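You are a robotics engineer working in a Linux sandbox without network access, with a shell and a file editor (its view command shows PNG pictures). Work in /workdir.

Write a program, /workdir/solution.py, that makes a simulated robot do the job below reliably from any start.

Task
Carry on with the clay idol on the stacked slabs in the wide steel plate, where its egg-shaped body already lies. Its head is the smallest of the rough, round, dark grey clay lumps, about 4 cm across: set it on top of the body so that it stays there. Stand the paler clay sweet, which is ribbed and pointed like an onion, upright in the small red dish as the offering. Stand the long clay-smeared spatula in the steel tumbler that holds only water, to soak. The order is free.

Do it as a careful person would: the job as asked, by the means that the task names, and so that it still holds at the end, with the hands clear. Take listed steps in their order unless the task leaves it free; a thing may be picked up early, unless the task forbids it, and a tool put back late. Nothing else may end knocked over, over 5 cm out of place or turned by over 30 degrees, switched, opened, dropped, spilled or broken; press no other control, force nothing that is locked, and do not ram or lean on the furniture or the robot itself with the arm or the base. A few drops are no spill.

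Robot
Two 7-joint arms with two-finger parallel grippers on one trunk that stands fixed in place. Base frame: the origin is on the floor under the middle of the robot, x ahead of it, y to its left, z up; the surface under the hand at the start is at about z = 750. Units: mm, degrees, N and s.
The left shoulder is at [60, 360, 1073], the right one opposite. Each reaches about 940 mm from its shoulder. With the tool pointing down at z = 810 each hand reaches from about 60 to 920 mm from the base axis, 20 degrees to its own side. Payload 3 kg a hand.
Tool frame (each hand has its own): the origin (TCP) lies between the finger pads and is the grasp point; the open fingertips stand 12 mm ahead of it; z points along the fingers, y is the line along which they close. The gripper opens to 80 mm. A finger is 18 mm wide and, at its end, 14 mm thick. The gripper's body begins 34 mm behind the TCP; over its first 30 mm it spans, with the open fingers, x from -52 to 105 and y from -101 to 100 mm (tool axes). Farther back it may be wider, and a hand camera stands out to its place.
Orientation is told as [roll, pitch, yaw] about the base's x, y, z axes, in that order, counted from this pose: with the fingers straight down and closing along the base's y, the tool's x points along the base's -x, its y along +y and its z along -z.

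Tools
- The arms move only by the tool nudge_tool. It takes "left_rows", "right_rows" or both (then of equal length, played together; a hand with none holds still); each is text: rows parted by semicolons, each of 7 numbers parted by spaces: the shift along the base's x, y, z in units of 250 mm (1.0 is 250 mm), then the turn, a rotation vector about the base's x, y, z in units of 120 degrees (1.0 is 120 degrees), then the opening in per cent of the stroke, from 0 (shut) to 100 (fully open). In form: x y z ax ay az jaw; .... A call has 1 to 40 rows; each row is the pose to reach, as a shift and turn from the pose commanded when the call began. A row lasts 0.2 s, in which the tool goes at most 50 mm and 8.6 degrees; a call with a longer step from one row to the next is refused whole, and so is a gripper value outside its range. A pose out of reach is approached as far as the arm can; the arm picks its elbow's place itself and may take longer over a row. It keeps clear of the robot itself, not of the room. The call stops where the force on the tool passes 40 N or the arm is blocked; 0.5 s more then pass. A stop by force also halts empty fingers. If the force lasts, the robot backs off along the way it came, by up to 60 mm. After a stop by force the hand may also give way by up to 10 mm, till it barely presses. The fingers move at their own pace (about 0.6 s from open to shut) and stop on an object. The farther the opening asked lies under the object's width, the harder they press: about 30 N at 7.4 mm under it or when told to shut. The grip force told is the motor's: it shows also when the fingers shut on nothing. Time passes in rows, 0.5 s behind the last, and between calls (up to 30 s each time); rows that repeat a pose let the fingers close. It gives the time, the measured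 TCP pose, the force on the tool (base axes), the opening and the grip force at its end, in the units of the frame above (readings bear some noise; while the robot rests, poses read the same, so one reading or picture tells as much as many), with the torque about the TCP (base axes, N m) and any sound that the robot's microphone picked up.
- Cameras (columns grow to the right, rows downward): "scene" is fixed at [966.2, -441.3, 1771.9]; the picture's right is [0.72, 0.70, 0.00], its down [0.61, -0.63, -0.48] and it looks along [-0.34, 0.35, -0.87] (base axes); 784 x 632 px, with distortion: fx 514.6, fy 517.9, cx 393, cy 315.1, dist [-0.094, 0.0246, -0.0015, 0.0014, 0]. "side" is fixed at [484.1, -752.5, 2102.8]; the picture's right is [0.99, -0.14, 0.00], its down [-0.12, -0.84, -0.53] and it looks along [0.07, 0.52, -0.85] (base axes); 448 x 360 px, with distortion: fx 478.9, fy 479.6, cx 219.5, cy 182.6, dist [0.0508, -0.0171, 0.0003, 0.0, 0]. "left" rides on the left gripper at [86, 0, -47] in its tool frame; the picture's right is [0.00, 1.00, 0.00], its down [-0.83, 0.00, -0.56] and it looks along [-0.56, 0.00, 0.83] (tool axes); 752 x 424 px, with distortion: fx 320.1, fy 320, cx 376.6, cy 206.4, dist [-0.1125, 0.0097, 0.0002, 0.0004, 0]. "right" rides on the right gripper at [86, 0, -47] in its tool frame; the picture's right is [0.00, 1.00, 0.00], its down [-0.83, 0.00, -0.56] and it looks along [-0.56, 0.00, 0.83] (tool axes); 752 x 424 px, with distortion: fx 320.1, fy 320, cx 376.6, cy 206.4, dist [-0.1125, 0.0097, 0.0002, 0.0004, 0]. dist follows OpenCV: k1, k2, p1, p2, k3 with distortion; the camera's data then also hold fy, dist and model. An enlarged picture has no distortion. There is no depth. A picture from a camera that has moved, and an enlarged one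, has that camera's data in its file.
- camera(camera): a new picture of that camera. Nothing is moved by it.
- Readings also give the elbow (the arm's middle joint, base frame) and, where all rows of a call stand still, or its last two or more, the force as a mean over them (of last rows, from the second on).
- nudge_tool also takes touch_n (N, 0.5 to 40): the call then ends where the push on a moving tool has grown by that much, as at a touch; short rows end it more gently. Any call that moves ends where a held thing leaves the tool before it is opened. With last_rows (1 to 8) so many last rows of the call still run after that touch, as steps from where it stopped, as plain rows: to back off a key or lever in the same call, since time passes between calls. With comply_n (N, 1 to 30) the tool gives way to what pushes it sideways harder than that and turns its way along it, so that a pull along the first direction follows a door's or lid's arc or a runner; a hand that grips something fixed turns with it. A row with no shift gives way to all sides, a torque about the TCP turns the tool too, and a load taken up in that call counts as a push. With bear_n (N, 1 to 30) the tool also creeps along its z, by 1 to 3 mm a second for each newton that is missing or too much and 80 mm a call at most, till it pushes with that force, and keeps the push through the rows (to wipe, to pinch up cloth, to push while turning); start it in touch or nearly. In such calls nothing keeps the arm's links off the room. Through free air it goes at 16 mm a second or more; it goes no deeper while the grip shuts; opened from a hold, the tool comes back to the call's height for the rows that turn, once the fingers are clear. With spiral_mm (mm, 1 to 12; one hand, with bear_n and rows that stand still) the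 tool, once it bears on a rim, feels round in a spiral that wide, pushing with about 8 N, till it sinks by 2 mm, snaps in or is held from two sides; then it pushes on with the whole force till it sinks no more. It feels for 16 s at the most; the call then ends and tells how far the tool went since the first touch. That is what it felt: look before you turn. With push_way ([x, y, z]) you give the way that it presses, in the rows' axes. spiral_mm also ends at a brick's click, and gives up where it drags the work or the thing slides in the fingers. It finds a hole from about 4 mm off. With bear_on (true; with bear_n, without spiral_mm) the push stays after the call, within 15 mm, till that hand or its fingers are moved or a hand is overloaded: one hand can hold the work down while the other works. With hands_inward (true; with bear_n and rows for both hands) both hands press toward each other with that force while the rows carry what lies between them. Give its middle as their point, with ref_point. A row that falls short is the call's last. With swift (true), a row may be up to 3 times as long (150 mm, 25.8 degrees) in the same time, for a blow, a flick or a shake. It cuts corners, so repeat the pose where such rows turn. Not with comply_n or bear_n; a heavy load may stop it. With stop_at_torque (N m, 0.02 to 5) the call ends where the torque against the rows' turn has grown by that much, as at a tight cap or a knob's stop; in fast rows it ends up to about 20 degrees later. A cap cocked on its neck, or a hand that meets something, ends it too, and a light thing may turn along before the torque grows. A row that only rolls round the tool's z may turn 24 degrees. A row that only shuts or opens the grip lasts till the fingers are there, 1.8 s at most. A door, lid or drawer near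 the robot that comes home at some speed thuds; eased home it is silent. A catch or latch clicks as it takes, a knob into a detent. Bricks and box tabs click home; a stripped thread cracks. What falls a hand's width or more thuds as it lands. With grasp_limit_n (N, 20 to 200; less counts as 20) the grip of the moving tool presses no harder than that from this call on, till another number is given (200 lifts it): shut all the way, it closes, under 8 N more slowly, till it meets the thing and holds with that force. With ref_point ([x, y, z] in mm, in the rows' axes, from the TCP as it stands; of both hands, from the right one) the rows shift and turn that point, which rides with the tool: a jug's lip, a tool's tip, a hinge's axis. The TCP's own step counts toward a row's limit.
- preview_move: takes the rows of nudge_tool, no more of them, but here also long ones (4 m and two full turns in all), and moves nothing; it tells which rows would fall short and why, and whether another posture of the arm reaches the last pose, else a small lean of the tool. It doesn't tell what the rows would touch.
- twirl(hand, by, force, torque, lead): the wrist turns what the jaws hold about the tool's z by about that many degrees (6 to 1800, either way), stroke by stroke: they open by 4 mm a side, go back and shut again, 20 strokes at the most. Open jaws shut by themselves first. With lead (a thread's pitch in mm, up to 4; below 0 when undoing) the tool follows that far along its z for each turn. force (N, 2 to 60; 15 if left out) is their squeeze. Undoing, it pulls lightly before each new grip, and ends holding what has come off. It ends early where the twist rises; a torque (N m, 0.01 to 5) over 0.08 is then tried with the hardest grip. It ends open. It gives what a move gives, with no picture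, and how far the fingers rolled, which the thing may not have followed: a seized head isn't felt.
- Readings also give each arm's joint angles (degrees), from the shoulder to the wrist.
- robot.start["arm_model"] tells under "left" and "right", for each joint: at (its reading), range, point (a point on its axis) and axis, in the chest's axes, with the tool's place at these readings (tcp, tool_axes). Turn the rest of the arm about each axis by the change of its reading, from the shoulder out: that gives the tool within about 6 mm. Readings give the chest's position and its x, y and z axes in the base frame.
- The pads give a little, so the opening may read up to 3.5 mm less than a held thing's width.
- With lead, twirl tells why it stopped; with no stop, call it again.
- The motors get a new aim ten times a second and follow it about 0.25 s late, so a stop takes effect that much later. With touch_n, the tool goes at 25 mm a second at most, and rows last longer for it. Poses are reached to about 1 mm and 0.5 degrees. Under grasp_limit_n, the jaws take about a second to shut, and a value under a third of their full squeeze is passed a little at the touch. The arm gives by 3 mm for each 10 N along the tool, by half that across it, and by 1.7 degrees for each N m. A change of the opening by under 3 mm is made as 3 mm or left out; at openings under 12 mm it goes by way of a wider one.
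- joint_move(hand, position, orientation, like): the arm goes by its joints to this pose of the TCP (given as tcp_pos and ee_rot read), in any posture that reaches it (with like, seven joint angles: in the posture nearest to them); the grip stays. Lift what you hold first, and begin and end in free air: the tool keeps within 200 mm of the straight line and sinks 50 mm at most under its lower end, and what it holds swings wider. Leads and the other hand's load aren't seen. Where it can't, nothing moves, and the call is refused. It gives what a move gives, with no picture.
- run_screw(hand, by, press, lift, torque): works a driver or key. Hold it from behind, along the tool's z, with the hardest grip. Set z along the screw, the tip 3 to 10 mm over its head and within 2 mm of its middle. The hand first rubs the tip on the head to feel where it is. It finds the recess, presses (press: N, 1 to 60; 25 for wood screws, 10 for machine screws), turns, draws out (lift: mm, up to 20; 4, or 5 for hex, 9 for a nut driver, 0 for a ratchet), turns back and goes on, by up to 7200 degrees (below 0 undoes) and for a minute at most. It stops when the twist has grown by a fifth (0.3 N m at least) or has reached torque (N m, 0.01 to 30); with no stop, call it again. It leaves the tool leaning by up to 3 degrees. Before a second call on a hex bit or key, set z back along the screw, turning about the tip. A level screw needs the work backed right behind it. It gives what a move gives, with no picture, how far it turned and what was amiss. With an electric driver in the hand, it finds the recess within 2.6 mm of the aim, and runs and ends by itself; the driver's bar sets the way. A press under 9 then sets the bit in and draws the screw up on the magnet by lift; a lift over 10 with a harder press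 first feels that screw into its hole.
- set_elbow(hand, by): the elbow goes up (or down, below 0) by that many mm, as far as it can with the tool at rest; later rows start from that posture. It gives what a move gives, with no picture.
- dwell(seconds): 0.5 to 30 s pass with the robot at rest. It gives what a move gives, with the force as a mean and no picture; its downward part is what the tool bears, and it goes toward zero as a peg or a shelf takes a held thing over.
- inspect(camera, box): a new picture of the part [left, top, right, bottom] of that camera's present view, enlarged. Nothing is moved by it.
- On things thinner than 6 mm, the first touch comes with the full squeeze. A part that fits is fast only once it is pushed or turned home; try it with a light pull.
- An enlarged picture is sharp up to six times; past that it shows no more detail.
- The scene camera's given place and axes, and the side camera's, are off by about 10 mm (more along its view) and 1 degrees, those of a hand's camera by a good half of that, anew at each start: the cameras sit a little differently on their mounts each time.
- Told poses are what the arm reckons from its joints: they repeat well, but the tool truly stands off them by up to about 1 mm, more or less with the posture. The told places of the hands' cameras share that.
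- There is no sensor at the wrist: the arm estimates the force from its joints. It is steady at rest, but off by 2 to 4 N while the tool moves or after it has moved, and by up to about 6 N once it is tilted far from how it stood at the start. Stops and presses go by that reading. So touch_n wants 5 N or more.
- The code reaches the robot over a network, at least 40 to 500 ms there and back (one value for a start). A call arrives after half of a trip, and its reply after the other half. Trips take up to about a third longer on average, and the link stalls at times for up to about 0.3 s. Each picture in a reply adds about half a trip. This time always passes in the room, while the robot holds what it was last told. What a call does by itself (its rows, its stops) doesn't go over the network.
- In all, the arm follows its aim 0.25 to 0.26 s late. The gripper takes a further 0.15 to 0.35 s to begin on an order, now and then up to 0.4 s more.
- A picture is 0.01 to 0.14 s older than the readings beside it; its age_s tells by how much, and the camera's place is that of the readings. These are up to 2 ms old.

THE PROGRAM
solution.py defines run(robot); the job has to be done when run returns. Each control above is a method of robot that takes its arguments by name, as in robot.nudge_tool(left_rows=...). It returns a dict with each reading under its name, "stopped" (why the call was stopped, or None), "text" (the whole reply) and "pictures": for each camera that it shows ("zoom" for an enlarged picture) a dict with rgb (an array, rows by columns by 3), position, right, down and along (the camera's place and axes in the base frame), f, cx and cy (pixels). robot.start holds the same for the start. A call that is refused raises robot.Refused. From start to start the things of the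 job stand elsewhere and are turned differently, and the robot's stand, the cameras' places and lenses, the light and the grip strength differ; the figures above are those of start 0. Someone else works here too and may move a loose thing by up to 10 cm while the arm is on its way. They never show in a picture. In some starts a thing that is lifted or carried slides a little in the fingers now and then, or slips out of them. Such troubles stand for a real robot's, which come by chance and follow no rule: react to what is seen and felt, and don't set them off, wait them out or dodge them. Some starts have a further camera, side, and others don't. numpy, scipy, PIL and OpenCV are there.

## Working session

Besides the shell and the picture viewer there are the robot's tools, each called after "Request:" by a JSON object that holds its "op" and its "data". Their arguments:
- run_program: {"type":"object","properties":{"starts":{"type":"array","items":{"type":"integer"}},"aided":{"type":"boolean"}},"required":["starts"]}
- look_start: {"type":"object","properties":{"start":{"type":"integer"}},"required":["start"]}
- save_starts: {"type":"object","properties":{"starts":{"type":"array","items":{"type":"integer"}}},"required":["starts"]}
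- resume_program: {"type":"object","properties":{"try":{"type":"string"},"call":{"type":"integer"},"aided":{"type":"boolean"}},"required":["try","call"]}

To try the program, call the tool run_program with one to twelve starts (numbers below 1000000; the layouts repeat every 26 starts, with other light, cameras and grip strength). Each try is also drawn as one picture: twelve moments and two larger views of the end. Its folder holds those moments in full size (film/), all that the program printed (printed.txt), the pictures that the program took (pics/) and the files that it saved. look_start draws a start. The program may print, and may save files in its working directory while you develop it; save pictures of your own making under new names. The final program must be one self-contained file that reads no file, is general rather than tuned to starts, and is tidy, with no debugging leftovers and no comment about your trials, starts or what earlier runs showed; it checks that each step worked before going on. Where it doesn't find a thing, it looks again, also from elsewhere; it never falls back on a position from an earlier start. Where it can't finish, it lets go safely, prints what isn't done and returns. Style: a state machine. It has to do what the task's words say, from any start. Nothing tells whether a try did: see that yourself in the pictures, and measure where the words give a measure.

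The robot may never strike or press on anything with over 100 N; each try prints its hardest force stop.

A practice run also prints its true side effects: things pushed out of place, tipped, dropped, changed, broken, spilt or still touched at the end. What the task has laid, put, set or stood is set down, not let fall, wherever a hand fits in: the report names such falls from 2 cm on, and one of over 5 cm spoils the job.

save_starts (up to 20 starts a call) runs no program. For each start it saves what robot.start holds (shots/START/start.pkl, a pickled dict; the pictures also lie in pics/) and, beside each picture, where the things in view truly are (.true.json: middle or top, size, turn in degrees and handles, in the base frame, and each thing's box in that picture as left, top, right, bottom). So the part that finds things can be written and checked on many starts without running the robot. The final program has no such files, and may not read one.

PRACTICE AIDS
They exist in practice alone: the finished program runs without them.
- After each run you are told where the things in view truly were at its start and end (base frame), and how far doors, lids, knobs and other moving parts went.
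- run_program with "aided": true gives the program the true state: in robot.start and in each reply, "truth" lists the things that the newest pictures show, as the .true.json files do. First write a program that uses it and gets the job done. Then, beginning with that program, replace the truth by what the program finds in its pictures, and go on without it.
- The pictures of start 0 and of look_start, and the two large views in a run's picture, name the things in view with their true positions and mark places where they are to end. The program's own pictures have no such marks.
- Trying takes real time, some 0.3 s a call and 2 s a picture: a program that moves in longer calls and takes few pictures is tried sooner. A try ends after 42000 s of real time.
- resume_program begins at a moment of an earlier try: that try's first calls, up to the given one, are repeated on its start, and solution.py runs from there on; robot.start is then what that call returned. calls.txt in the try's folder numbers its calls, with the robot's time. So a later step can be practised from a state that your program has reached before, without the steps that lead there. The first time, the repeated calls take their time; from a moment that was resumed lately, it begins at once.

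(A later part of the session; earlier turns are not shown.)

```bash
cd /workdir; cat my/parts/p2_hand.py my/parts/p3_sight.py
```

```text
# --------------------------------------------------------------------------- motion

class Way(NamedTuple):
    """A pose to swing to, followed by poses that are reached in straight lines."""
    cost: float
    poses: list


class Setting(NamedTuple):
    """What a move is planned with; None stands for how things are now."""
    opening: float = None
    load: np.ndarray = None
    ignore: tuple = ()
    beside: np.ndarray = None            # the other arm's posture


class Hand:
    """One arm with its gripper and camera."""

    def __init__(self, rig, side):
        self.rig, self.side, self.room = rig, side, rig.room
        self.chain = Chain(rig.reply, side)
        self.gripper = gripper_balls(self.chain.outward)
        self.other = None
        self.load = NO_LOAD
        self.opening = min(80.0, self.width)
        self.pose = self.measured()
        self.mount = np.zeros(4)         # the camera's shift and roll on its mount

    # readings

    def read(self, name):
        return self.rig.reply[f"{self.side}_{name}"]

    @property
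    def posture(self):
        return np.radians(self.read("joint angles"))

    @property
    def width(self):
        return self.read("width")

    @property
    def squeeze(self):
        return self.read("grip_force")

    def measured(self):
        axes = Rotation.from_euler("xyz", self.read("ee_rot"), degrees=True).as_matrix()
        return Pose(np.array(self.read("tcp_pos"), float), axes @ FINGERS_DOWN)

    # planning

    def carried(self, setting=Setting()):
        """The balls that ride on the tool."""
        opening = self.opening if setting.opening is None else setting.opening
        if len(self.load) and setting.opening is None:
            opening = self.width + 4
        return np.vstack([finger_balls(opening), self.gripper,
                          self.load if setting.load is None else setting.load])

    def body(self, posture=None):
        """Centres and radii of the balls that cover the whole arm."""
        centres, radii = self.chain.balls((self.posture if posture is None else posture)[None],
                                          self.carried())
        return centres[0], radii

    def clearance(self, q, setting=Setting(), floor=TABLE):
        """For each posture, how far the arm and its load are from touching anything."""
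        centres, radii = self.chain.balls(q, self.carried(setting))
        gap = np.minimum(self.room.gaps(centres, radii, setting.ignore), centres[..., 2] - radii - floor)
        gap = np.minimum(gap, post_gap(centres, radii, MAST))
        for hand in (self, self.other):
            column = (*hand.chain.shoulder[:2], 100, hand.chain.shoulder[2] + 70, 0)
            gap[:, 8:] = np.minimum(gap[:, 8:], post_gap(centres[:, 8:], radii[8:], column))
        for centre, radius in zip(*self.other.body(setting.beside)):
            if radius > 20:
                gap = np.minimum(gap, np.linalg.norm(centres - centre, axis=2) - radii - radius - 35)
        tool = slice(len(self.chain.link_of), None)
        for k in range(7):
            reach = np.linalg.norm(centres[:, tool] - centres[:, k:k + 1], axis=2)
            gap[:, tool] = np.minimum(gap[:, tool], reach - radii[tool] - radii[k])
        return gap.min(axis=1)

    def follow(self, q, start, end, setting):
        """Predict straight tool moves: the last postures and the least clearance on the way."""
        least = np.full(len(q), np.inf)
        for step in between(start, end):
            q, reached = self.chain.solve(q, step, 4)
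            least = np.minimum(least, np.where(reached, self.clearance(q, setting), -np.inf))
        return q, least

    def crowding(self, ways, setting):
        """A cost for ways that end with the tool close to things; infinite where it would touch."""
        carried = self.carried(setting)
        ends = stack([way.poses[-1] for way in ways])
        centres = carried[:, :3] @ ends.axes.transpose(0, 2, 1) + ends.place[:, None]
        gap = self.room.gaps(centres, carried[:, 3], setting.ignore).min(axis=1)
        clutter = self.room.clutter_gaps(centres, carried[:, 3]).min(axis=1)
        free = (gap >= 0) & ((centres[..., 2] - carried[:, 3]).min(axis=1) >= TABLE)
        return np.where(free, 3 * ramp(gap, 25, 0) ** 2 + 3 * ramp(clutter, 10, -30), np.inf)

    def rank(self, ways, setting=Setting()):
        """Yield the ways that are free, the best first, each with the posture for its first pose."""
        costs = np.array([way.cost for way in ways]) + self.crowding(ways, setting)
        order = np.argsort(costs)[:np.isfinite(costs).sum()]
        for batch in (order[k:k + 40] for k in range(0, len(order), 40)):
            seeds = [np.vstack([self.chain.seeds(ways[k].poses[0].place), self.posture]) for k in batch]
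            which = np.repeat(batch, len(seeds[0]))
            first, reached = self.chain.solve(np.vstack(seeds), stack([ways[k].poses[0] for k in which]), 24)
            first, which = first[reached], which[reached]
            free = self.clearance(first, setting._replace(ignore=())) >= FREE_AIR
            first, which = first[free], which[free]
            if not len(first):
                continue
            q, strain = first, self.chain.strain(first)
            stages = [stack(poses) for poses in zip(*(ways[k].poses for k in which))]
            for start, end in zip(stages, stages[1:]):
                q, gap = self.follow(q, start, end, setting)
                strain = np.where(gap >= 0, np.maximum(strain, self.chain.strain(q)), np.inf)
            total = costs[which] + strain + 0.15 * np.abs(first - self.posture).sum(axis=1)
            best = np.argsort(total)[:np.isfinite(total).sum()]
            for k in best[np.sort(np.unique(which[best], return_index=True)[1])]:
                yield ways[which[k]], first[k]

    def can_do(self, ways, setting=Setting()):
        return next(self.rank(ways, setting), None) is not None

    def can_glide(self, poses, setting=Setting(), slack=2):
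        q = self.posture[None]
        for start, end in zip([self.pose, *poses], poses):
            q, gap = self.follow(q, stack([start]), stack([end]), setting)
            if gap[0] < -slack:
                return False
        return True

    def margin(self, q):
        """Clearance for swings. A load is kept over the table and away from the open tumbler."""
        gap = self.clearance(q, floor=SWING_FLOOR)
        if len(self.load):
            tcp = self.chain.poses(q).place
            gap = np.minimum(gap, tcp[:, 0] - self.room.edge - 15)
            for x, y, radius, *_ in self.room.posts.get("tumbler", []):
                gap = np.minimum(gap, np.hypot(tcp[:, 0] - x, tcp[:, 1] - y) - radius)
        return gap

    def route(self, goal):
        """Postures that lead to the goal through free air by plain joint moves, or None."""
        ends = np.array([self.posture, goal])
        end_margins = self.margin(ends)

        def allowed(q):
            away = np.abs(q[:, None] - ends).max(axis=2)
            return self.margin(q) >= np.minimum((end_margins - 2 + 40 * away).min(axis=1), WAY_CLEAR)

        def free(a, b):
            return allowed(np.linspace(a, b, int(np.abs(b - a).max() / 0.03) + 2)).all()

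        if free(*ends):
            return [goal]
        line = np.linspace(*ends, 7)
        shifts = [(0, 0, z) for z in (30, 70, 130, 220)]
        shifts += [(x, y, 30) for x in (-90, 0, 90) for y in (-70, 0, 70)]
        near = [self.chain.solve(line, self.chain.poses(line).shifted(np.array(by)), 10)[0] for by in shifts]
        dice = np.random.default_rng(0)
        far = line[dice.integers(7, size=500)] + dice.normal(0, 0.5, (500, 7))
        nodes = np.clip(np.vstack([*near, far]), *self.chain.limits.T)
        nodes = np.vstack([ends, nodes[allowed(nodes)][:220]])
        costs = np.linalg.norm((nodes[:, None] - nodes) * [1, 1.3, 1, 1, 0.6, 0.6, 0.3], axis=2) + 0.2
        tried = set()
        for _ in range(400):
            previous = dijkstra(costs, indices=0, return_predecessors=True)[1]
            path = [1]
            while path[0] > 0:
                path.insert(0, previous[path[0]])
            if path[0] < 0:
                break
            for a, b in zip(path, path[1:]):
                if (a, b) not in tried and not free(nodes[a], nodes[b]):
                    costs[a, b] = costs[b, a] = np.inf
                    break
                tried.add((a, b))
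            else:
                return nodes[path[1:]]
        return None

    # moving

    def go(self, ways, setting=Setting()):
        """Swing to the first pose of the best way that can be reached, and give that way."""
        for _, (way, posture) in zip(range(6), self.rank(ways, setting)):
            if self.travel(posture):
                return way
        raise Setback(f"the {self.side} arm finds no free way")

    def travel(self, goal):
        for _ in range(3):
            path = self.route(goal)
            if path is None:
                return False
            if all(self.swing(posture) for posture in path):
                return True
        return False

    def swing(self, goal):
        """Go to a posture in a straight line of the joints. Tells whether it got there."""
        start = self.posture
        parts = int(np.abs(goal - start).max() / np.radians(75)) + 1
        for posture in np.linspace(start, goal, parts + 1)[1:]:
            pose = self.chain.pose(posture)
            angles = Rotation.from_matrix(pose.axes @ FINGERS_DOWN).as_euler("xyz", degrees=True)
            try:
                stopped = self.rig.call("joint_move", hand=self.side, position=pose.place.tolist(),
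                                        orientation=angles.tolist(), like=np.degrees(posture).tolist())
            except self.rig.robot.Refused:
                return False
            self.pose = self.measured() if stopped else pose
            if stopped:
                raise Setback(stopped)
            if np.linalg.norm(self.body()[0] - self.body(posture)[0], axis=1).max() > 45:
                return False
        return True

    def glide(self, pose=None, opening=None, pace=25.0, rest=0, **limits):
        """Move the tool in a straight line, by `pace` mm a row. Gives the reason of a stop."""
        pose = self.pose if pose is None else pose
        self.opening = self.opening if opening is None else float(np.clip(opening, 0, 80))
        shift = pose.place - self.pose.place
        twist = Rotation.from_matrix(pose.axes @ self.pose.axes.T).as_rotvec(degrees=True)
        count = min(int(max(np.linalg.norm(shift) / pace, np.linalg.norm(twist) / 6)) + 1, 40 - rest)
        shares = [k / count for k in range(1, count + 1)] + [1.0] * rest
        rows = [(*shift * s / 250, *twist * s / 120, self.opening / 0.8) for s in shares]
        text = "; ".join(" ".join(f"{value:.5f}" for value in row) for row in rows)
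        stopped = self.rig.call("nudge_tool", **{f"{self.side}_rows": text}, **limits)
        self.pose = self.measured() if stopped else pose
        return stopped

    def move(self, pose, **options):
        """A straight move that has to reach its end."""
        stopped = self.glide(pose, **options)
        if stopped:
            raise Setback(stopped)

    def creep(self, pose):
        """The same among things: slowly, and only as far as nothing is touched."""
        self.move(pose, pace=5, touch_n=TOUCH)

    def withdraw(self, along):
        """Draw back along the fingers, then rise till the hand is above the loose things."""
        for distance in (along, along / 2, 0):
            back = self.pose.backed(distance)
            carried = self.carried()
            lowest = (back.apply(carried[:, :3])[:, 2] - carried[:, 3]).min()
            poses = [back, back.shifted(max(SWING_FLOOR + FREE_AIR + 4 - lowest, 0) * UP)]
            if not distance or self.can_glide(poses, Setting(ignore=tuple(self.room.posts)), slack=6):
                for pose in poses:
                    if np.linalg.norm(pose.place - self.pose.place) > 1:
                        self.move(pose, pace=15)
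                return

    def park(self):
        """Fold the arm up over its own shoulder, out of the other one's way."""
        if np.abs(self.posture - PARKED).max() > 0.3 and not self.travel(PARKED):
            raise Setback(f"the {self.side} arm cannot get out of the way")

    # seeing

    def look(self):
        return self.view("camera", self.side)

    def zoom(self, view, point, radius):
        """An enlarged picture of what lies within a radius of the point."""
        half = radius * view.scale(point) * np.array([1.77, 1.0])
        size = np.array(view.rgb.shape[1::-1])
        half *= min(1.0, (size / 2 / half).min())
        middle = np.clip(view.pixels(point), half, size - half)
        box = [int(value) for value in (*middle - half, *middle + half)]
        return self.view("inspect", "zoom", view.table, box=box)

    def view(self, control, key, table=None, **arguments):
        self.rig.call(control, camera=self.side, **arguments)
        tool = self.measured()
        own = np.vstack([finger_balls(self.width) + [0, 0, 0, 3], self.load + [0, 0, 0, 7]])
        blockers = np.vstack([np.c_[tool.apply(own[:, :3]), own[:, 3]], np.c_[self.other.body()]])
        view = View(self.rig.reply["pictures"][key], tool, self.width, blockers, table)
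        view.seat(self.mount)
        return view


class Rig:
    """The robot's controls, its latest readings and the room."""

    def __init__(self, robot):
        self.robot = robot
        self.reply = robot.start
        self.room = Room()
        self.left, self.right = Hand(self, "left"), Hand(self, "right")
        self.left.other, self.right.other = self.right, self.left
        self.hands = (self.left, self.right)
        centres, radii = self.left.body()
        self.room.wall = (centres[:, 1] + radii).max() + WALL_FITTINGS + WAY_CLEAR

    def call(self, control, **arguments):
        self.reply = {**self.reply, **getattr(self.robot, control)(**arguments)}
        return self.reply["stopped"]

    def nearest_first(self, point):
        return sorted(self.hands, key=lambda hand: apart(hand.chain.shoulder, point))


# --------------------------------------------------------------------------- pictures

class Grid:
    """Square cells over the table; rows run along x and columns along y."""

    def __init__(self, low, high, cell):
        self.low, self.cell = np.array(low[:2], float), cell
        self.x, self.y = np.meshgrid(np.arange(low[0], high[0], cell),
                                     np.arange(low[1], high[1], cell), indexing="ij")

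    @classmethod
    def around(cls, centre, span, cell):
        return cls(np.subtract(centre[:2], span), np.add(centre[:2], span), cell)

    def points(self, z):
        return np.stack([self.x, self.y, np.broadcast_to(z, self.x.shape)], axis=-1)

    def distance(self, point):
        return np.hypot(self.x - point[0], self.y - point[1])
< truncated lines 329-437 >
...rt, method="Nelder-Mead",
                    options={"initial_simplex": simplex, "xatol": 0.1, "fatol": 0.002}).x


def find_mount(views):
    """The camera's shift and roll on its mount, from the edges of the dark finger pads."""
    def edge(width, out):
        points = [(8.75, side * (width / 2 + y), 12 + out) for side in (-1, 1) for y in range(3, 9)]
        points += [(8.75, side * (width / 2 + 9.3 + 0.75 * out), z)
                   for side in (-1, 1) for z in range(-2, 11, 2)]
        return np.array(points)

    def contrast(shifts, reach):
        total = 0
        for view in views:
            for sign in (-1, 1):
                pixels = view.pixels(view.tool.apply(edge(view.width, sign * reach) - shifts[:, None]))
                light = np.minimum(view.read(view.layers["light"], pixels), 0.8)
                total = total + sign * mean_of(light, 0.4, axis=1)
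        return total / len(views)

    def seated(mount, reach):
        for view in views:
            view.seat(mount)
        return contrast(np.zeros((1, 3)), reach)[0]

    seated(np.zeros(4), 1)
    shifts = np.mgrid[-18:19:1.5, -15:16:1.5, -18:19:1.5].reshape(3, -1).T
    mount = np.r_[shifts[np.argmax(contrast(shifts, 1.5))], 0]
    for reach in (1.0, 0.4):
        mount = climb(lambda x: 10 * seated(x, reach), mount, [reach] * 4)
    if seated(mount, 1.0) < 0.2:
        raise Setback("a hand camera does not show its fingers")
    return mount


# --------------------------------------------------------------------------- the things

def lathe(*profile):
    """Points on a solid of revolution with this (radius, height) profile."""
    return np.array([radius * heading(angle) + z * UP for radius, z in profile for angle in YAWS])


def rod(*stations):
    """Points on a round rod along x, from (x, z, radius) stations."""
    return np.array([(x, radius * np.cos(a), z + radius * np.sin(a))
                     for x, z, radius in stations for a in np.arange(12) * np.pi / 6])


class Shape(NamedTuple):
    """A thing as the cameras and the planner know it. Its frame starts under it, on the table."""
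    layer: str                           # the colour layer that shows it
    level: float                         # height of its outline as seen from above
    parts: list                          # convex point clouds
    balls: np.ndarray
    turns: bool = False                  # whether its yaw matters


SWEET_BELLY, SWEET_TIP = 11.5, 45.0
DISH_FLOOR, DISH_RIM = TABLE + 6, TABLE + 24
TUMBLER_FLOOR, TUMBLER_RIM = TABLE + 7, TABLE + 98
SPATULA_TIP = np.array([207.0, 0.0, 19.0])
SHAPES = {
    "head": Shape("grey", 17, [lathe((9, 0), (17, 6), (20.5, 14), (20.5, 20), (17, 28), (8, 34))],
                  np.array([[0, 0, 18, 19.5]])),
    "sweet": Shape("grey", 14, [lathe((11, 0), (17, 5), (19, SWEET_BELLY), (18.3, 16.4), (15.8, 22.7),
                                      (2, SWEET_TIP))],
                   np.array([[0, 0, 17, 17], [0, 0, 38, 7.0]])),
    "dish": Shape("red", 24, [lathe((20, 0), (30, 11), (35, 24))], np.array([[0, 0, -9, 33.0]])),
    "tumbler": Shape("pale", 98, [lathe((35, 98))], np.array([[0, 0, 64, 34.0]])),
    "spatula": Shape("grey", 11,
                     [rod((0, 7.2, 4), (5, 7.6, 7), (50, 11.5, 7.3), (92, 16.2, 6.3), (105, 17.6, 4.5)),
                      np.array([(x, side * y, z) for side in (-1, 1) for x, y, z in
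                                ((126, 2, 1), (134, 10, 2), (143, 13.5, 4), (205, 3, 18.5), (207, 1, 19))])],
                     np.array([(7, 0, 8, 8), (28, 0, 10, 8), (48, 0, 11, 8), (68, 0, 13, 8), (88, 0, 15, 8),
                               (106, 0, 17, 7), (125, 0, 7, 7), (145, 0, 13, 13), (165, 0, 11, 11),
                               (183, 0, 14, 8), (200, 0, 17, 6.0)]), turns=True),
}


def middle_of(name, pose):
    return pose.apply(np.vstack(SHAPES[name].parts).mean(axis=0))


def resting(name, pose, floor=TABLE):
    """The pose, raised or lowered till the thing rests on the floor."""
    return pose.shifted((floor - pose.apply(np.vstack(SHAPES[name].parts))[:, 2].min()) * UP)


def outline_match(view, shape, pose):
    """How much more of the thing's colour lies just inside its outline than just outside.

    1 is a perfect match; NaN tells that too little of it is in view.
    """
    samples = []
    for part in shape.parts:
        points = pose.apply(part)
        hull = cv2.convexHull(view.pixels(points).astype(np.float32))[:, 0]
        hull = np.vstack([hull, hull[:1]])
        run = np.r_[0, np.cumsum(np.linalg.norm(np.diff(hull, axis=0), axis=1))]
        if run[-1] < 10:
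            return np.nan
        rim = np.stack([np.interp(np.arange(64) * run[-1] / 64, run, axis) for axis in hull.T], axis=1)
        outward = unit((np.roll(rim, -1, axis=0) - np.roll(rim, 1, axis=0))[:, ::-1] * [1, -1] + 1e-9)
        outward *= np.sign((outward * (rim - rim.mean(axis=0))).sum()) * view.scale(points.mean(axis=0))
        offsets = np.array([-6, -3, -1.2, 1.2, 3, 6])[:, None, None]
        samples.append(view.read_free(shape.layer, rim + offsets * outward))
    samples = np.hstack(samples)
    steps = samples[:3].mean(axis=0) - samples[3:].mean(axis=0)
    return np.nanmean(steps) if np.isfinite(steps).mean() > 0.55 else np.nan


def match(views, shape, pose):
    return float(mean_of(np.array([outline_match(view, shape, pose) for view in views]), -1.0))


def fit(views, shape, pose, turns=False):
    """Slide a thing over the table till its outline fits the views. Gives (match, pose)."""
    views = [view for view in views if np.isfinite(outline_match(view, shape, pose))]
    if not views:
        return -1.0, pose
    pivot = pose.apply(shape.balls[:, :3].mean(axis=0))

    def moved(x):
        swivel = turn(UP, x[2] if len(x) > 2 else 0)
        return Pose(pivot + swivel @ (pose.place - pivot) + [x[0], x[1], 0], swivel @ pose.axes)

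    count = 3 if turns or shape.turns else 2
    best = moved(climb(lambda x: match(views, shape, moved(x)), np.zeros(count), [3, 3, 3][:count]))
    return match(views, shape, best), best


def from_above(views, layer, grid, z, missing):
    """A layer at that height, as the mean over the views."""
    points = grid.points(z)
    return mean_of(np.array([view.sample(layer, points) for view in views]), missing, axis=0)


def stencil(shape, yaw, cell):
    """A filter that answers to the thing's top view, centred on the middle of its balls."""
    centre = shape.balls[:, :3].mean(axis=0)
    parts = [((part - centre) @ turn(UP, yaw).T)[:, 1::-1] / cell for part in shape.parts]
    half = int(np.abs(np.vstack(parts)).max() + 16 / cell)
    mask = np.zeros((2 * half + 1,) * 2, np.uint8)
    for part in parts:
        cv2.fillConvexPoly(mask, cv2.convexHull(np.rint((part + half) * 16).astype(np.int32)), 1, shift=4)
    inside = ndimage.distance_transform_edt(mask) > 1
    away = ndimage.distance_transform_edt(1 - mask) * cell
    around = (away > 4) & (away < 14)
    return (inside / inside.sum() - around / around.sum()).astype(np.float32)


def scan(views, shape, grid, count):
    """The likeliest places of a thing on the table, fitted. Gives (match, pose), the best first."""
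    top = from_above(views, shape.layer, grid, TABLE + shape.level, 0.35).astype(np.float32)
    yaws = range(0, 360, 5) if shape.turns else [0]
    answers = np.array([cv2.filter2D(top, -1, stencil(shape, yaw, grid.cell)) for yaw in yaws])
    answer, found = answers.max(axis=0), []
    for _ in range(count):
        cell = np.unravel_index(np.argmax(answer), answer.shape)
        if answer[cell] < 0.25:
            break
        centre = np.array([grid.x[cell], grid.y[cell], TABLE])
        answer[grid.distance(centre) < 30] = 0
        yaw = yaws[np.argmax(answers[:, cell[0], cell[1]])]
        for axes in (turn(UP, yaw + flip) for flip in ((0, 180) if shape.turns else (0,))):
            origin = centre - axes @ at(shape.balls[:, :3].mean(axis=0), 0)
            found.append(fit(views, shape, Pose(origin, axes)))
    return sorted(found, key=lambda entry: -entry[0])


def ribs(view, centre):
    """Whether the ridges on a small round thing run together in a point, like a sweet's.

    Gives the share of its shading that agrees (about 0.5 for a rough lump) and the point's offset.
    """
    across = unit(np.cross(view.axes[1], centre - view.eye))
    plane = np.array([across, unit(np.cross(centre - view.eye, across))])
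    spots = np.mgrid[-18:18.1:0.25, -18:18.1:0.25].transpose(1, 2, 0)
    patch = view.read(view.layers["shade"], view.pixels(centre + spots @ plane))
    patch = np.nan_to_num(patch, nan=float(mean_of(patch, 0.0)))
    slopes = np.stack(np.gradient(blur(patch, 2) - blur(patch, 10)), axis=-1)[::3, ::3]
    inner = np.linalg.norm(spots[::3, ::3], axis=-1) < 14
    spots, slopes = spots[::3, ::3][inner], slopes[inner]
    size = np.linalg.norm(slopes, axis=1, keepdims=True)
    slopes = slopes / (size + np.median(size) + 1e-9)
    tips = np.mgrid[-34:35, -34:35].reshape(2, -1).T + 0.1
    radial = (unit(spots - tips[:, None]) * slopes).sum(axis=2)
    share = 1 - (radial ** 2).sum(axis=1) / max((slopes ** 2).sum(), 1e-9)
    return float(share.max()), tips[np.argmax(share)] @ plane


# --------------------------------------------------------------------------- the room

def boundary(profile, places, rising):
    """Where a profile of how covered the table is steps up (or down) most, and by how much."""
    window = np.r_[np.ones(12), -np.ones(12)] / 12
    steps = np.convolve(profile, window if rising else -window, mode="valid")
    best = int(np.nanargmax(np.nan_to_num(steps, nan=-1)))
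    return (places[best + 11] + places[best + 12]) / 2, steps[best]


def find_bounds(views):
    """The table's near edge (x) and the wall at its left end (y)."""
    grid = Grid((120, -500), (640, 800), 2.5)
    covered = from_above(views, "covered", grid, TABLE, np.nan)
    edge, clear_edge = boundary(mean_of(covered[:, grid.y[0] < 400], np.nan, axis=1), grid.x[:, 0], False)
    beyond = (grid.x[:, 0] > edge + 20) & (grid.x[:, 0] < edge + 300)
    wall, clear_wall = boundary(mean_of(covered[beyond], np.nan, axis=0), grid.y[0], True)
    if not min(clear_edge, clear_wall) > 0.35:
        raise Setback("the table's edges are not clear")
    return edge, wall


def find_vase(views, grid):
    """Where the tall dark red vase stands, or None: the nearest end of a large red patch."""
    found = []
    for view in views:
        red = np.nan_to_num(view.sample("red", grid.points(TABLE + 30)))
        labels, count = ndimage.label(blur(red, 3) > 0.4)
        for label in range(1, count + 1):
            patch = labels == label
            if patch.sum() * grid.cell ** 2 > 9000:
                reach = grid.distance(view.eye)
                front = patch & (reach < reach[patch].min() + 25)
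                foot = np.array([grid.x[front].mean(), grid.y[front].mean(), 0])
                found.append((patch.sum(), foot + 50 * unit(at(foot - view.eye, 0))))
    return max(found, key=lambda entry: entry[0])[1] if found else None


def find_clutter(views, grid):
    """For each cell, how far it is from the nearest large thing that covers the table."""
    points = grid.points(TABLE + 10)
    covered = np.fmin.reduce([view.sample("covered", points) for view in views])
    large = ndimage.binary_opening(blur(np.nan_to_num(covered), 2) > 0.5, iterations=int(24 / grid.cell))
    return (ndimage.distance_transform_edt(~large) - ndimage.distance_transform_edt(large)) * grid.cell


PLATE_RADIUS, PLATE_RIM = 160.0, TABLE + 20


def find_plate(views, grid):
    """The middle of the wide plate with the blue-grey slabs, and how well it matches."""
    def disc(image, inner, outer):
        half = int(outer / grid.cell) + 1
        reach = np.hypot(*np.mgrid[-half:half + 1, -half:half + 1]) * grid.cell
        ring = ((reach >= inner) & (reach < outer)).astype(np.float32)
        return cv2.filter2D(image.astype(np.float32), -1, ring / ring.sum())

    covered = from_above(views, "covered", grid, PLATE_RIM, 0.5)
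    slabs = ramp(from_above(views, "tint", grid, PLATE_RIM, 0.3), 0.15, -0.05)
    answer = (disc(covered, PLATE_RADIUS - 25, PLATE_RADIUS) - disc(covered, PLATE_RADIUS + 4, PLATE_RADIUS + 25)
              + disc(slabs, 0, 75))
    cell = np.unravel_index(np.argmax(answer), answer.shape)
    return float(answer[cell]), np.array([grid.x[cell], grid.y[cell], TABLE])


def relief(views, grid):
    """Heights of textured surfaces, from where the views agree; NaN where they do not."""
    for view in views:
        view.bring_out_detail(grid.points(TABLE + 50).mean(axis=(0, 1)), grid.cell)
    heights = np.arange(TABLE + 4, TABLE + 116, 1.5)
    scores = []
    for z in heights:
        points = grid.points(z)
        seen = np.nan_to_num([view.sample("detail", points) for view in views])
        power = (seen ** 2).sum(axis=0)
        agree = (seen.sum(axis=0) ** 2 - power) / (len(views) - 1)
        scores.append(blur(agree, 3) / (blur(power, 3) + 0.1 * len(views)))
    return np.where(np.max(scores, axis=0) > 0.5, heights[np.argmax(scores, axis=0)], np.nan)


class Summit(NamedTuple):
    """The highest rounded thing in a relief."""
    top: np.ndarray
    lengthwise: np.ndarray
    area: float
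    spots: np.ndarray                    # points on it ...
    marks: np.ndarray                    # ... and their texture


def find_summit(views, grid):
    heights = ndimage.median_filter(np.nan_to_num(relief(views, grid), nan=TABLE), size=7)
    broad = ndimage.grey_opening(heights, size=int(11 / grid.cell))
    peak = np.unravel_index(np.argmax(broad), broad.shape)
    labels, _ = ndimage.label(ndimage.binary_opening(heights > broad[peak] - 10, iterations=4))
    cap = ndimage.binary_fill_holes(labels == labels[peak])
    spots = grid.points(np.maximum(heights, broad[peak] - 10))[cap]
    lengthwise = np.linalg.eigh(np.cov(spots[:, :2].T))[1][:, 1]
    marks = mean_of(np.array([view.sample("detail", spots) for view in views]), 0.0, axis=0)
    return Summit(at(spots.mean(axis=0), np.percentile(spots[:, 2], 90)), at(lengthwise, 0),
                  cap.sum() * grid.cell ** 2, spots, marks)


def find_again(view, summit):
    """How far a summit lies from where it was measured, by its texture. Gives (likeness, shift)."""
    view.bring_out_detail(summit.top, 1.0)

    def likeness(shifts):
        seen = view.sample("detail", summit.spots + np.c_[shifts, np.zeros(len(shifts))][:, None])
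        marks = np.isfinite(seen) * summit.marks
        seen = np.nan_to_num(seen)
        power = np.sqrt((seen ** 2).sum(axis=1) * (marks ** 2).sum(axis=1))
        return (seen * marks).sum(axis=1) / (power + 0.05 * len(summit.marks))

    shifts = np.mgrid[-12:13, -12:13].reshape(2, -1).T.astype(float)
    shift = climb(lambda x: likeness(x[None])[0], shifts[np.argmax(likeness(shifts))], [0.5, 0.5])
    return float(likeness(shift[None])[0]), at(shift, 0)
```

```bash
cd /workdir; sed -n 1,135p my/parts/p3_sight.py
```

```text
# --------------------------------------------------------------------------- pictures

class Grid:
    """Square cells over the table; rows run along x and columns along y."""

    def __init__(self, low, high, cell):
        self.low, self.cell = np.array(low[:2], float), cell
        self.x, self.y = np.meshgrid(np.arange(low[0], high[0], cell),
                                     np.arange(low[1], high[1], cell), indexing="ij")

    @classmethod
    def around(cls, centre, span, cell):
        return cls(np.subtract(centre[:2], span), np.add(centre[:2], span), cell)

    def points(self, z):
        return np.stack([self.x, self.y, np.broadcast_to(z, self.x.shape)], axis=-1)

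    def distance(self, point):
        return np.hypot(self.x - point[0], self.y - point[1])

    def read(self, values, points):
        cells = np.rint((points[..., :2] - self.low) / self.cell).astype(int)
        cells = np.clip(cells, 0, np.array(values.shape) - 1)
        return values[cells[..., 0], cells[..., 1]]


def blur(image, sigma):
    return cv2.GaussianBlur(image.astype(np.float32), (0, 0), sigma)


class View:
    """A hand camera's picture, split into colour layers that can be read at points in space."""

    def __init__(self, picture, tool, width, blockers, table=None):
        self.rgb, self.tool, self.width, self.blockers = picture["rgb"], tool, width, blockers
        self.told = np.array([picture[name] for name in ("right", "down", "along")], float)
        self.focal = np.array([picture["f"], picture.get("fy", picture["f"])], float)
        self.middle = np.array([picture["cx"], picture["cy"]], float)
        self.dist = np.array(picture.get("dist", np.zeros(5)), float)
        red, green, blue = np.log(blur(self.rgb, 1) + 6).transpose(2, 0, 1)
        self.table = table or self.table_colour(red, green, blue)
        tint, light = (red - blue) / self.table[0], np.exp(red - self.table[1])
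        reddish = ramp(red - 2 * green + blue, 0.25, 0.55)
        pale = np.maximum(ramp(tint, 0.6, 0.3), ramp(light, 0.33, 0.23)) * (1 - reddish)
        self.layers = {"red": reddish, "pale": pale, "grey": pale * ramp(light, 1.35, 1.15),
                       "covered": np.maximum(pale, reddish), "tint": tint, "light": light,
                       "shade": (red + green + blue) / 3}
        self.seat(np.zeros(4))

    @staticmethod
    def table_colour(red, green, blue):
        """The orange top's tint and brightness in this picture."""
        top = (red - green > 0.2) & (red - green < 0.8) & (green - blue > 0.25) & (red > 4.1)
        if top.mean() < 0.01:
            raise Setback("the table is not in sight")
        return np.median((red - blue)[top]), np.median(red[top])

    def seat(self, mount):
        """Take the camera to be shifted and rolled so on its mount."""
        self.eye = self.tool.apply(LENS + mount[:3])
        self.axes = self.told @ turn(self.told[2], mount[3]).T
        self.hidden = None

    def pixels(self, points):
        x, y, z = np.moveaxis((points - self.eye) @ self.axes.T, -1, 0)
        x, y = x / np.maximum(z, 1), y / np.maximum(z, 1)
        r2 = x * x + y * y
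        k1, k2, p1, p2 = self.dist[:4]
        near = np.minimum(r2, 4)
        gain = 1 + k1 * near + k2 * near * near
        flat = np.stack([x * gain + 2 * p1 * x * y + p2 * (near + 2 * x * x),
                         y * gain + 2 * p2 * x * y + p1 * (near + 2 * y * y)], axis=-1)
        return np.clip(self.middle + self.focal * flat, -5000, 5000)

    def scale(self, point):
        """Pixels to a millimetre at that point."""
        return self.focal[0] / max((point - self.eye) @ self.axes[2], 20)

    def hide(self):
        """0 where the picture shows the room, NaN where the robot is in the way."""
        rows, columns = self.rgb.shape[:2]
        pixels = np.stack(np.meshgrid(np.arange(2, columns, 4.0), np.arange(2, rows, 4.0)), axis=-1)
        lens = np.array([[self.focal[0], 0, self.middle[0]], [0, self.focal[1], self.middle[1]], [0, 0, 1]])
        flat = cv2.undistortPoints(pixels.reshape(-1, 1, 2), lens, self.dist)[:, 0]
        rays = unit(np.c_[flat, np.ones(len(flat))] @ self.axes)
        blocked = passes(self.eye, rays, self.blockers).reshape(pixels.shape[:2])
        blocked = cv2.resize(blocked.astype(np.uint8), (columns, rows), interpolation=cv2.INTER_NEAREST)
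        return np.where(blocked, np.nan, 0).astype(np.float32)

    def read(self, image, pixels):
        """Values at pixels; NaN outside the picture."""
        where = pixels.astype(np.float32).reshape(-1, pixels.shape[-2], 2)
        values = cv2.remap(image, where, None, cv2.INTER_LINEAR, borderValue=np.nan)
        return values.reshape(pixels.shape[:-1])

    def read_free(self, layer, pixels):
        """A layer's values at pixels; NaN also where the robot is in the way."""
        if self.hidden is None:
            self.hidden = self.hide()
        return self.read(self.layers[layer], pixels) + self.read(self.hidden, pixels)

    def sample(self, layer, points):
        return self.read_free(layer, self.pixels(points))

    def bring_out_detail(self, point, grain):
        """Add a layer with the texture of that size (mm) at that distance, at even contrast."""
        size = grain * self.scale(point)
        detail = blur(self.layers["shade"], 0.6 * size) - blur(self.layers["shade"], 2.5 * size)
        self.layers["detail"] = detail / np.sqrt(blur(detail ** 2, 3 * size) + 0.008 ** 2)


def passes(eye, rays, balls):
    """Which rays from the eye go through one of the balls."""
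    offsets = balls[:, :3] - eye
    along = rays @ offsets.T
    return ((along > 0) & ((offsets ** 2).sum(axis=1) - along ** 2 < balls[:, 3] ** 2)).any(axis=1)


def mean_of(values, missing, axis=None):
    """Mean of the values that are not NaN."""
    count = np.isfinite(values).sum(axis=axis)
    return np.where(count > 0, np.nansum(values, axis=axis) / np.maximum(count, 1), missing)


def climb(score, start, steps):
    """The nearby parameters that score best."""
    simplex = start + np.vstack([np.zeros(len(start)), np.diag(steps)])
    return minimize(lambda x: -score(x), start, method="Nelder-Mead",
                    options={"initial_simplex": simplex, "xatol": 0.1, "fatol": 0.002}).x


def find_mount(views):
    """The camera's shift and roll on its mount, from the edges of the dark finger pads."""
    def edge(width, out):
        points = [(8.75, side * (width / 2 + y), 12 + out) for side in (-1, 1) for y in range(3, 9)]
```

```bash
cd /workdir; cat my/parts/p4_scene.py
```

```text
# --------------------------------------------------------------------------- what is where

# Places of the hand cameras for a survey: hand, x, y and the tool's lean. The further ones are
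# only used when something is still missing.
SURVEY_HEIGHT = TABLE + 430
STANDS = ([("right", 370, -200, 25), ("left", 370, 200, 25), ("right", 370, -470, 25),
           ("left", 400, 360, 20), ("left", 440, 40, 8)],
          [("left", 300, 0, 30), ("left", 540, 250, 15), ("right", 300, -330, 30),
           ("right", 540, -200, 15), ("right", 500, -600, 15)])
REACH = 780.0                            # how far from a shoulder things are looked for
GOOD_MATCH = {"head": 0.5, "sweet": 0.55, "dish": 0.45, "tumbler": 0.42, "spatula": 0.55}
RIBBED = 0.71                            # between a rough lump's share and a sweet's
SWEET_LYING = 118.0                      # its tilt when it has fallen over


def viewing(point, distance, slants=(0,), leans=(20, 32, 8)):
    """Ways to put a hand camera at that distance from a point, so far off the vertical."""
    ways = []
    for slant in slants:
        for rank, lean in enumerate(leans):
            if -28 <= slant + lean - LENS_PITCH <= 2:
                for yaw in range(-180, 180, 30):
                    axes = attitude(yaw, lean)
                    eye = point + distance * turn(heading(yaw + 90), -slant) @ UP
                    ways.append(Way(0.5 * rank + abs(slant - slants[0]) / 5, [Pose(eye - axes @ LENS, axes)]))
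    return ways


class Scene:
    """Finds the things of the job and keeps the planner's room in step with what is seen."""

    def __init__(self, rig):
        self.rig, self.room = rig, rig.room
        self.poses = {}
        self.plate = None
        self.body = None
        self.calibrated = False

    def note(self, name, pose):
        self.poses[name] = pose
        balls = SHAPES[name].balls
        self.room.put(name, [(x, y, radius + 3, z + radius + 1)
                             for (x, y, z), radius in zip(pose.apply(balls[:, :3]), balls[:, 3])])

    def forget(self, name):
        self.poses.pop(name, None)
        self.room.drop(name)

    def within_reach(self, point):
        return any(apart(hand.chain.shoulder, point) < REACH for hand in self.rig.hands)

    def area(self, centre=None, span=140):
        """A grid over the table, or over the part of it around a point."""
        low, high = np.array([self.room.edge - 30, -900]), np.array([1050, self.room.wall + 15])
        if centre is not None:
            low, high = centre[:2] - span, centre[:2] + span
        return Grid(low, high, 2.5)

    # the survey

    def survey(self, wanted):
        """Look over the whole table for the wanted things, from further places if need be."""
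        views = []
        for stands in STANDS:
            for side, x, y, lean in stands:
                hand, axes = getattr(self.rig, side), attitude(0, lean)
                way = Way(0, [Pose(np.array([x, y, SURVEY_HEIGHT]) - axes @ LENS, axes)])
                if not hand.can_do([way]):
                    hand.other.park()
                if hand.can_do([way]):
                    hand.go([way])
                    views.append((hand, hand.look()))
                if not self.calibrated and len(views) == 2:
                    self.room.edge, self.room.wall = find_bounds([view for _, view in views])
            if not self.calibrated:
                self.calibrate(views)
            missing = self.find_things([view for _, view in views], wanted)
            if not missing:
                break
            wanted = missing

    def calibrate(self, views):
        """Seat the cameras by their fingers, then measure what does not move."""
        for hand in self.rig.hands:
            hand.mount = find_mount([view for taker, view in views if taker is hand])
        views = [view for _, view in views]
        self.room.edge, self.room.wall = find_bounds(views)
        grid = self.area()
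        self.room.clutter = grid, find_clutter(views, grid)
        vase = find_vase(views, grid)
        if vase is not None:
            self.room.put("vase", [(*vase[:2], 80, TABLE + 430), (*vase[:2], 150, TABLE + 750, TABLE + 380)])
        self.calibrated = True

    def find_things(self, views, wanted):
        """Note the wanted things that the views show, and give those that they do not."""
        grid, missing = self.area(), set(wanted)
        if self.plate is None:
            likeness, centre = find_plate(views, grid)
            if likeness > 0.7:
                self.plate = centre
                self.room.put("plate", [(*centre[:2], PLATE_RADIUS + 3, PLATE_RIM)])
                self.room.put("idol", [(*centre[:2], 75, TABLE + 105)])
        if self.plate is not None:
            missing.discard("plate")
        for name in ("dish", "tumbler", "spatula"):
            if name in wanted and self.take_best(name, views, grid):
                missing.discard(name)
        for name in missing & {"head", "sweet"}:
            self.forget(name)
        for likeness, pose in scan(views, SHAPES["sweet"], grid, 8):
            if not missing & {"head", "sweet"} or likeness < 0.35:
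                break
            if self.within_reach(pose.place) and not self.is_taken(pose.place):
                missing -= self.examine(pose.place, missing)
        return missing

    def take_best(self, name, views, grid):
        for likeness, pose in scan(views, SHAPES[name], grid, 3):
            if likeness > GOOD_MATCH[name] and self.within_reach(middle_of(name, pose)):
                self.note(name, pose)
                return True
        return False

    def is_taken(self, point):
        """Whether a known thing lies there, so that it cannot be a loose lump or sweet."""
        return self.room.gaps(at(point, TABLE + 5)[None], np.zeros(1), ("dish",))[0] < 6

    # closer looks

    def bring_camera(self, ways, point, hands=None):
        """Take one of the ways with whichever hand can, and give that hand."""
        for hand in hands or self.rig.nearest_first(point):
            for beside in (None, PARKED):
                if hand.can_do(ways, Setting(beside=beside)):
                    if beside is not None:
                        hand.other.park()
                    hand.go(ways)
                    return hand
        raise Setback("no camera can be brought there")

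    def look_down_on(self, point, height=215):
        point = at(point, TABLE)
        ways = [way for extra in (0, 60, 130)
                for way in (Way(way.cost + extra / 30, way.poses)
                            for way in viewing(point, height + extra, (0, 10, -10, -20)))]
        hand = self.bring_camera(ways, point)
        return hand, hand.look()

    def examine(self, point, wanted):
        """Look closely at the small round things near a point; note and give the wanted ones."""
        hand, view = self.look_down_on(point)
        found = set()
        for likeness, pose in scan([view], SHAPES["sweet"], self.area(point, 130), 3):
            if likeness > 0.35 and not self.is_taken(pose.place):
                name, pose = self.tell_apart(hand.zoom(view, pose.apply(15 * UP), 42), pose)
                if name in wanted and name not in found:
                    self.note(name, pose)
                    found.add(name)
        return found

    def tell_apart(self, view, rough):
        """The head or the sweet, and its pose; None for what is neither."""
        dish = self.poses.get("dish")
        floor = DISH_FLOOR if dish is not None and apart(dish.place, rough.place) < 30 else TABLE
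        likeness, upright = fit([view], SHAPES["sweet"], rough.at_height(floor))
        belly = upright.apply(SWEET_BELLY * UP)
        share, tip = ribs(view, belly)
        if share < RIBBED:
            likeness, pose = fit([view], SHAPES["head"], upright)
            return "head" if likeness > GOOD_MATCH["head"] else None, pose
        sight = unit(view.eye - belly)
        astray = tip - (SWEET_TIP - SWEET_BELLY) * (UP - sight * sight[2])
        options = [(likeness + 0.1 * (np.linalg.norm(astray) < 10), upright)]
        tilts = (SWEET_LYING,) if floor == TABLE else (35, 70, 100)
        for angle in tilts if np.linalg.norm(astray) > 6 else ():
            for yaw in (0, 180):
                axes = turn(UP, bearing(astray) + yaw) @ turn([0, 1, 0], angle)
                pose = resting("sweet", Pose(belly - 14 * axes[:, 2], axes), floor)
                options.append(fit([view], SHAPES["sweet"], pose, turns=True))
        likeness, pose = max(options, key=lambda option: option[0])
        return "sweet" if likeness > GOOD_MATCH["sweet"] else None, pose

    def follow(self, view, name):
        """Check a thing against a new picture, as it may have been moved. Tells whether it is seen."""
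        shape, pose = SHAPES[name], self.poses[name]
        likeness, fitted = fit([view], shape, pose)
        if likeness > GOOD_MATCH[name] + 0.2:
            self.note(name, fitted)
            return True
        inside = view.sample(shape.layer, pose.apply(np.vstack(shape.parts) * 0.7
                                                     + np.vstack(shape.parts).mean(axis=0) * 0.3))
        return likeness > 0.25 and mean_of(inside, 0.0) > 0.6

    def watch_neighbours(self, view, but):
        """Note where the dish and the tumbler are now, if the picture shows them elsewhere."""
        for name in {"dish", "tumbler"} & set(self.poses) - {but}:
            here = match([view], SHAPES[name], self.poses[name])
            if here < 0.3:
                for likeness, pose in scan([view], SHAPES[name], self.area(self.poses[name].place), 1):
                    if likeness > GOOD_MATCH[name] + 0.2:
                        self.note(name, pose)

    # the idol

    def stereo(self, point, height, zoom=None):
        """Four pictures of a place from the corners of a small square above it."""
        corners = np.array([(28, 28, 0), (-28, 28, 0), (-28, -28, 0), (28, -28, 0)], float)
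        ways = [Way(way.cost, [way.poses[0].shifted(corner) for corner in corners])
                for way in viewing(at(point, TABLE), height, (0, 10), (28, 20))]
        hand = self.bring_camera(ways, point, [self.rig.left, self.rig.right])
        first, views = hand.pose, []
        for corner in corners:
            if views:
                hand.move(first.shifted(corner - corners[0]), rest=2)
            view = hand.look()
            views.append(hand.zoom(view, at(point, TABLE + 60), zoom) if zoom else view)
        return views

    def summit_near(self, point):
        return find_summit(self.stereo(point, 270, zoom=55), Grid.around(point, 55, 1.0))

    def find_body(self):
        """Measure the egg-shaped body, the highest thing on the slabs."""
        grid = Grid.around(self.plate, 110, 1.5)
        rough = find_summit(self.stereo(self.plate, 330), grid)
        body = self.summit_near(rough.top)
        if not (TABLE + 45 < body.top[2] < TABLE + 85 and 700 < body.area < 3000):
            raise Setback("the idol's body is not clear")
        self.body = body
        self.room.put("idol", [(*(body.top + s * body.lengthwise)[:2], 23, body.top[2] + 2) for s in (-12, 12)])
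```

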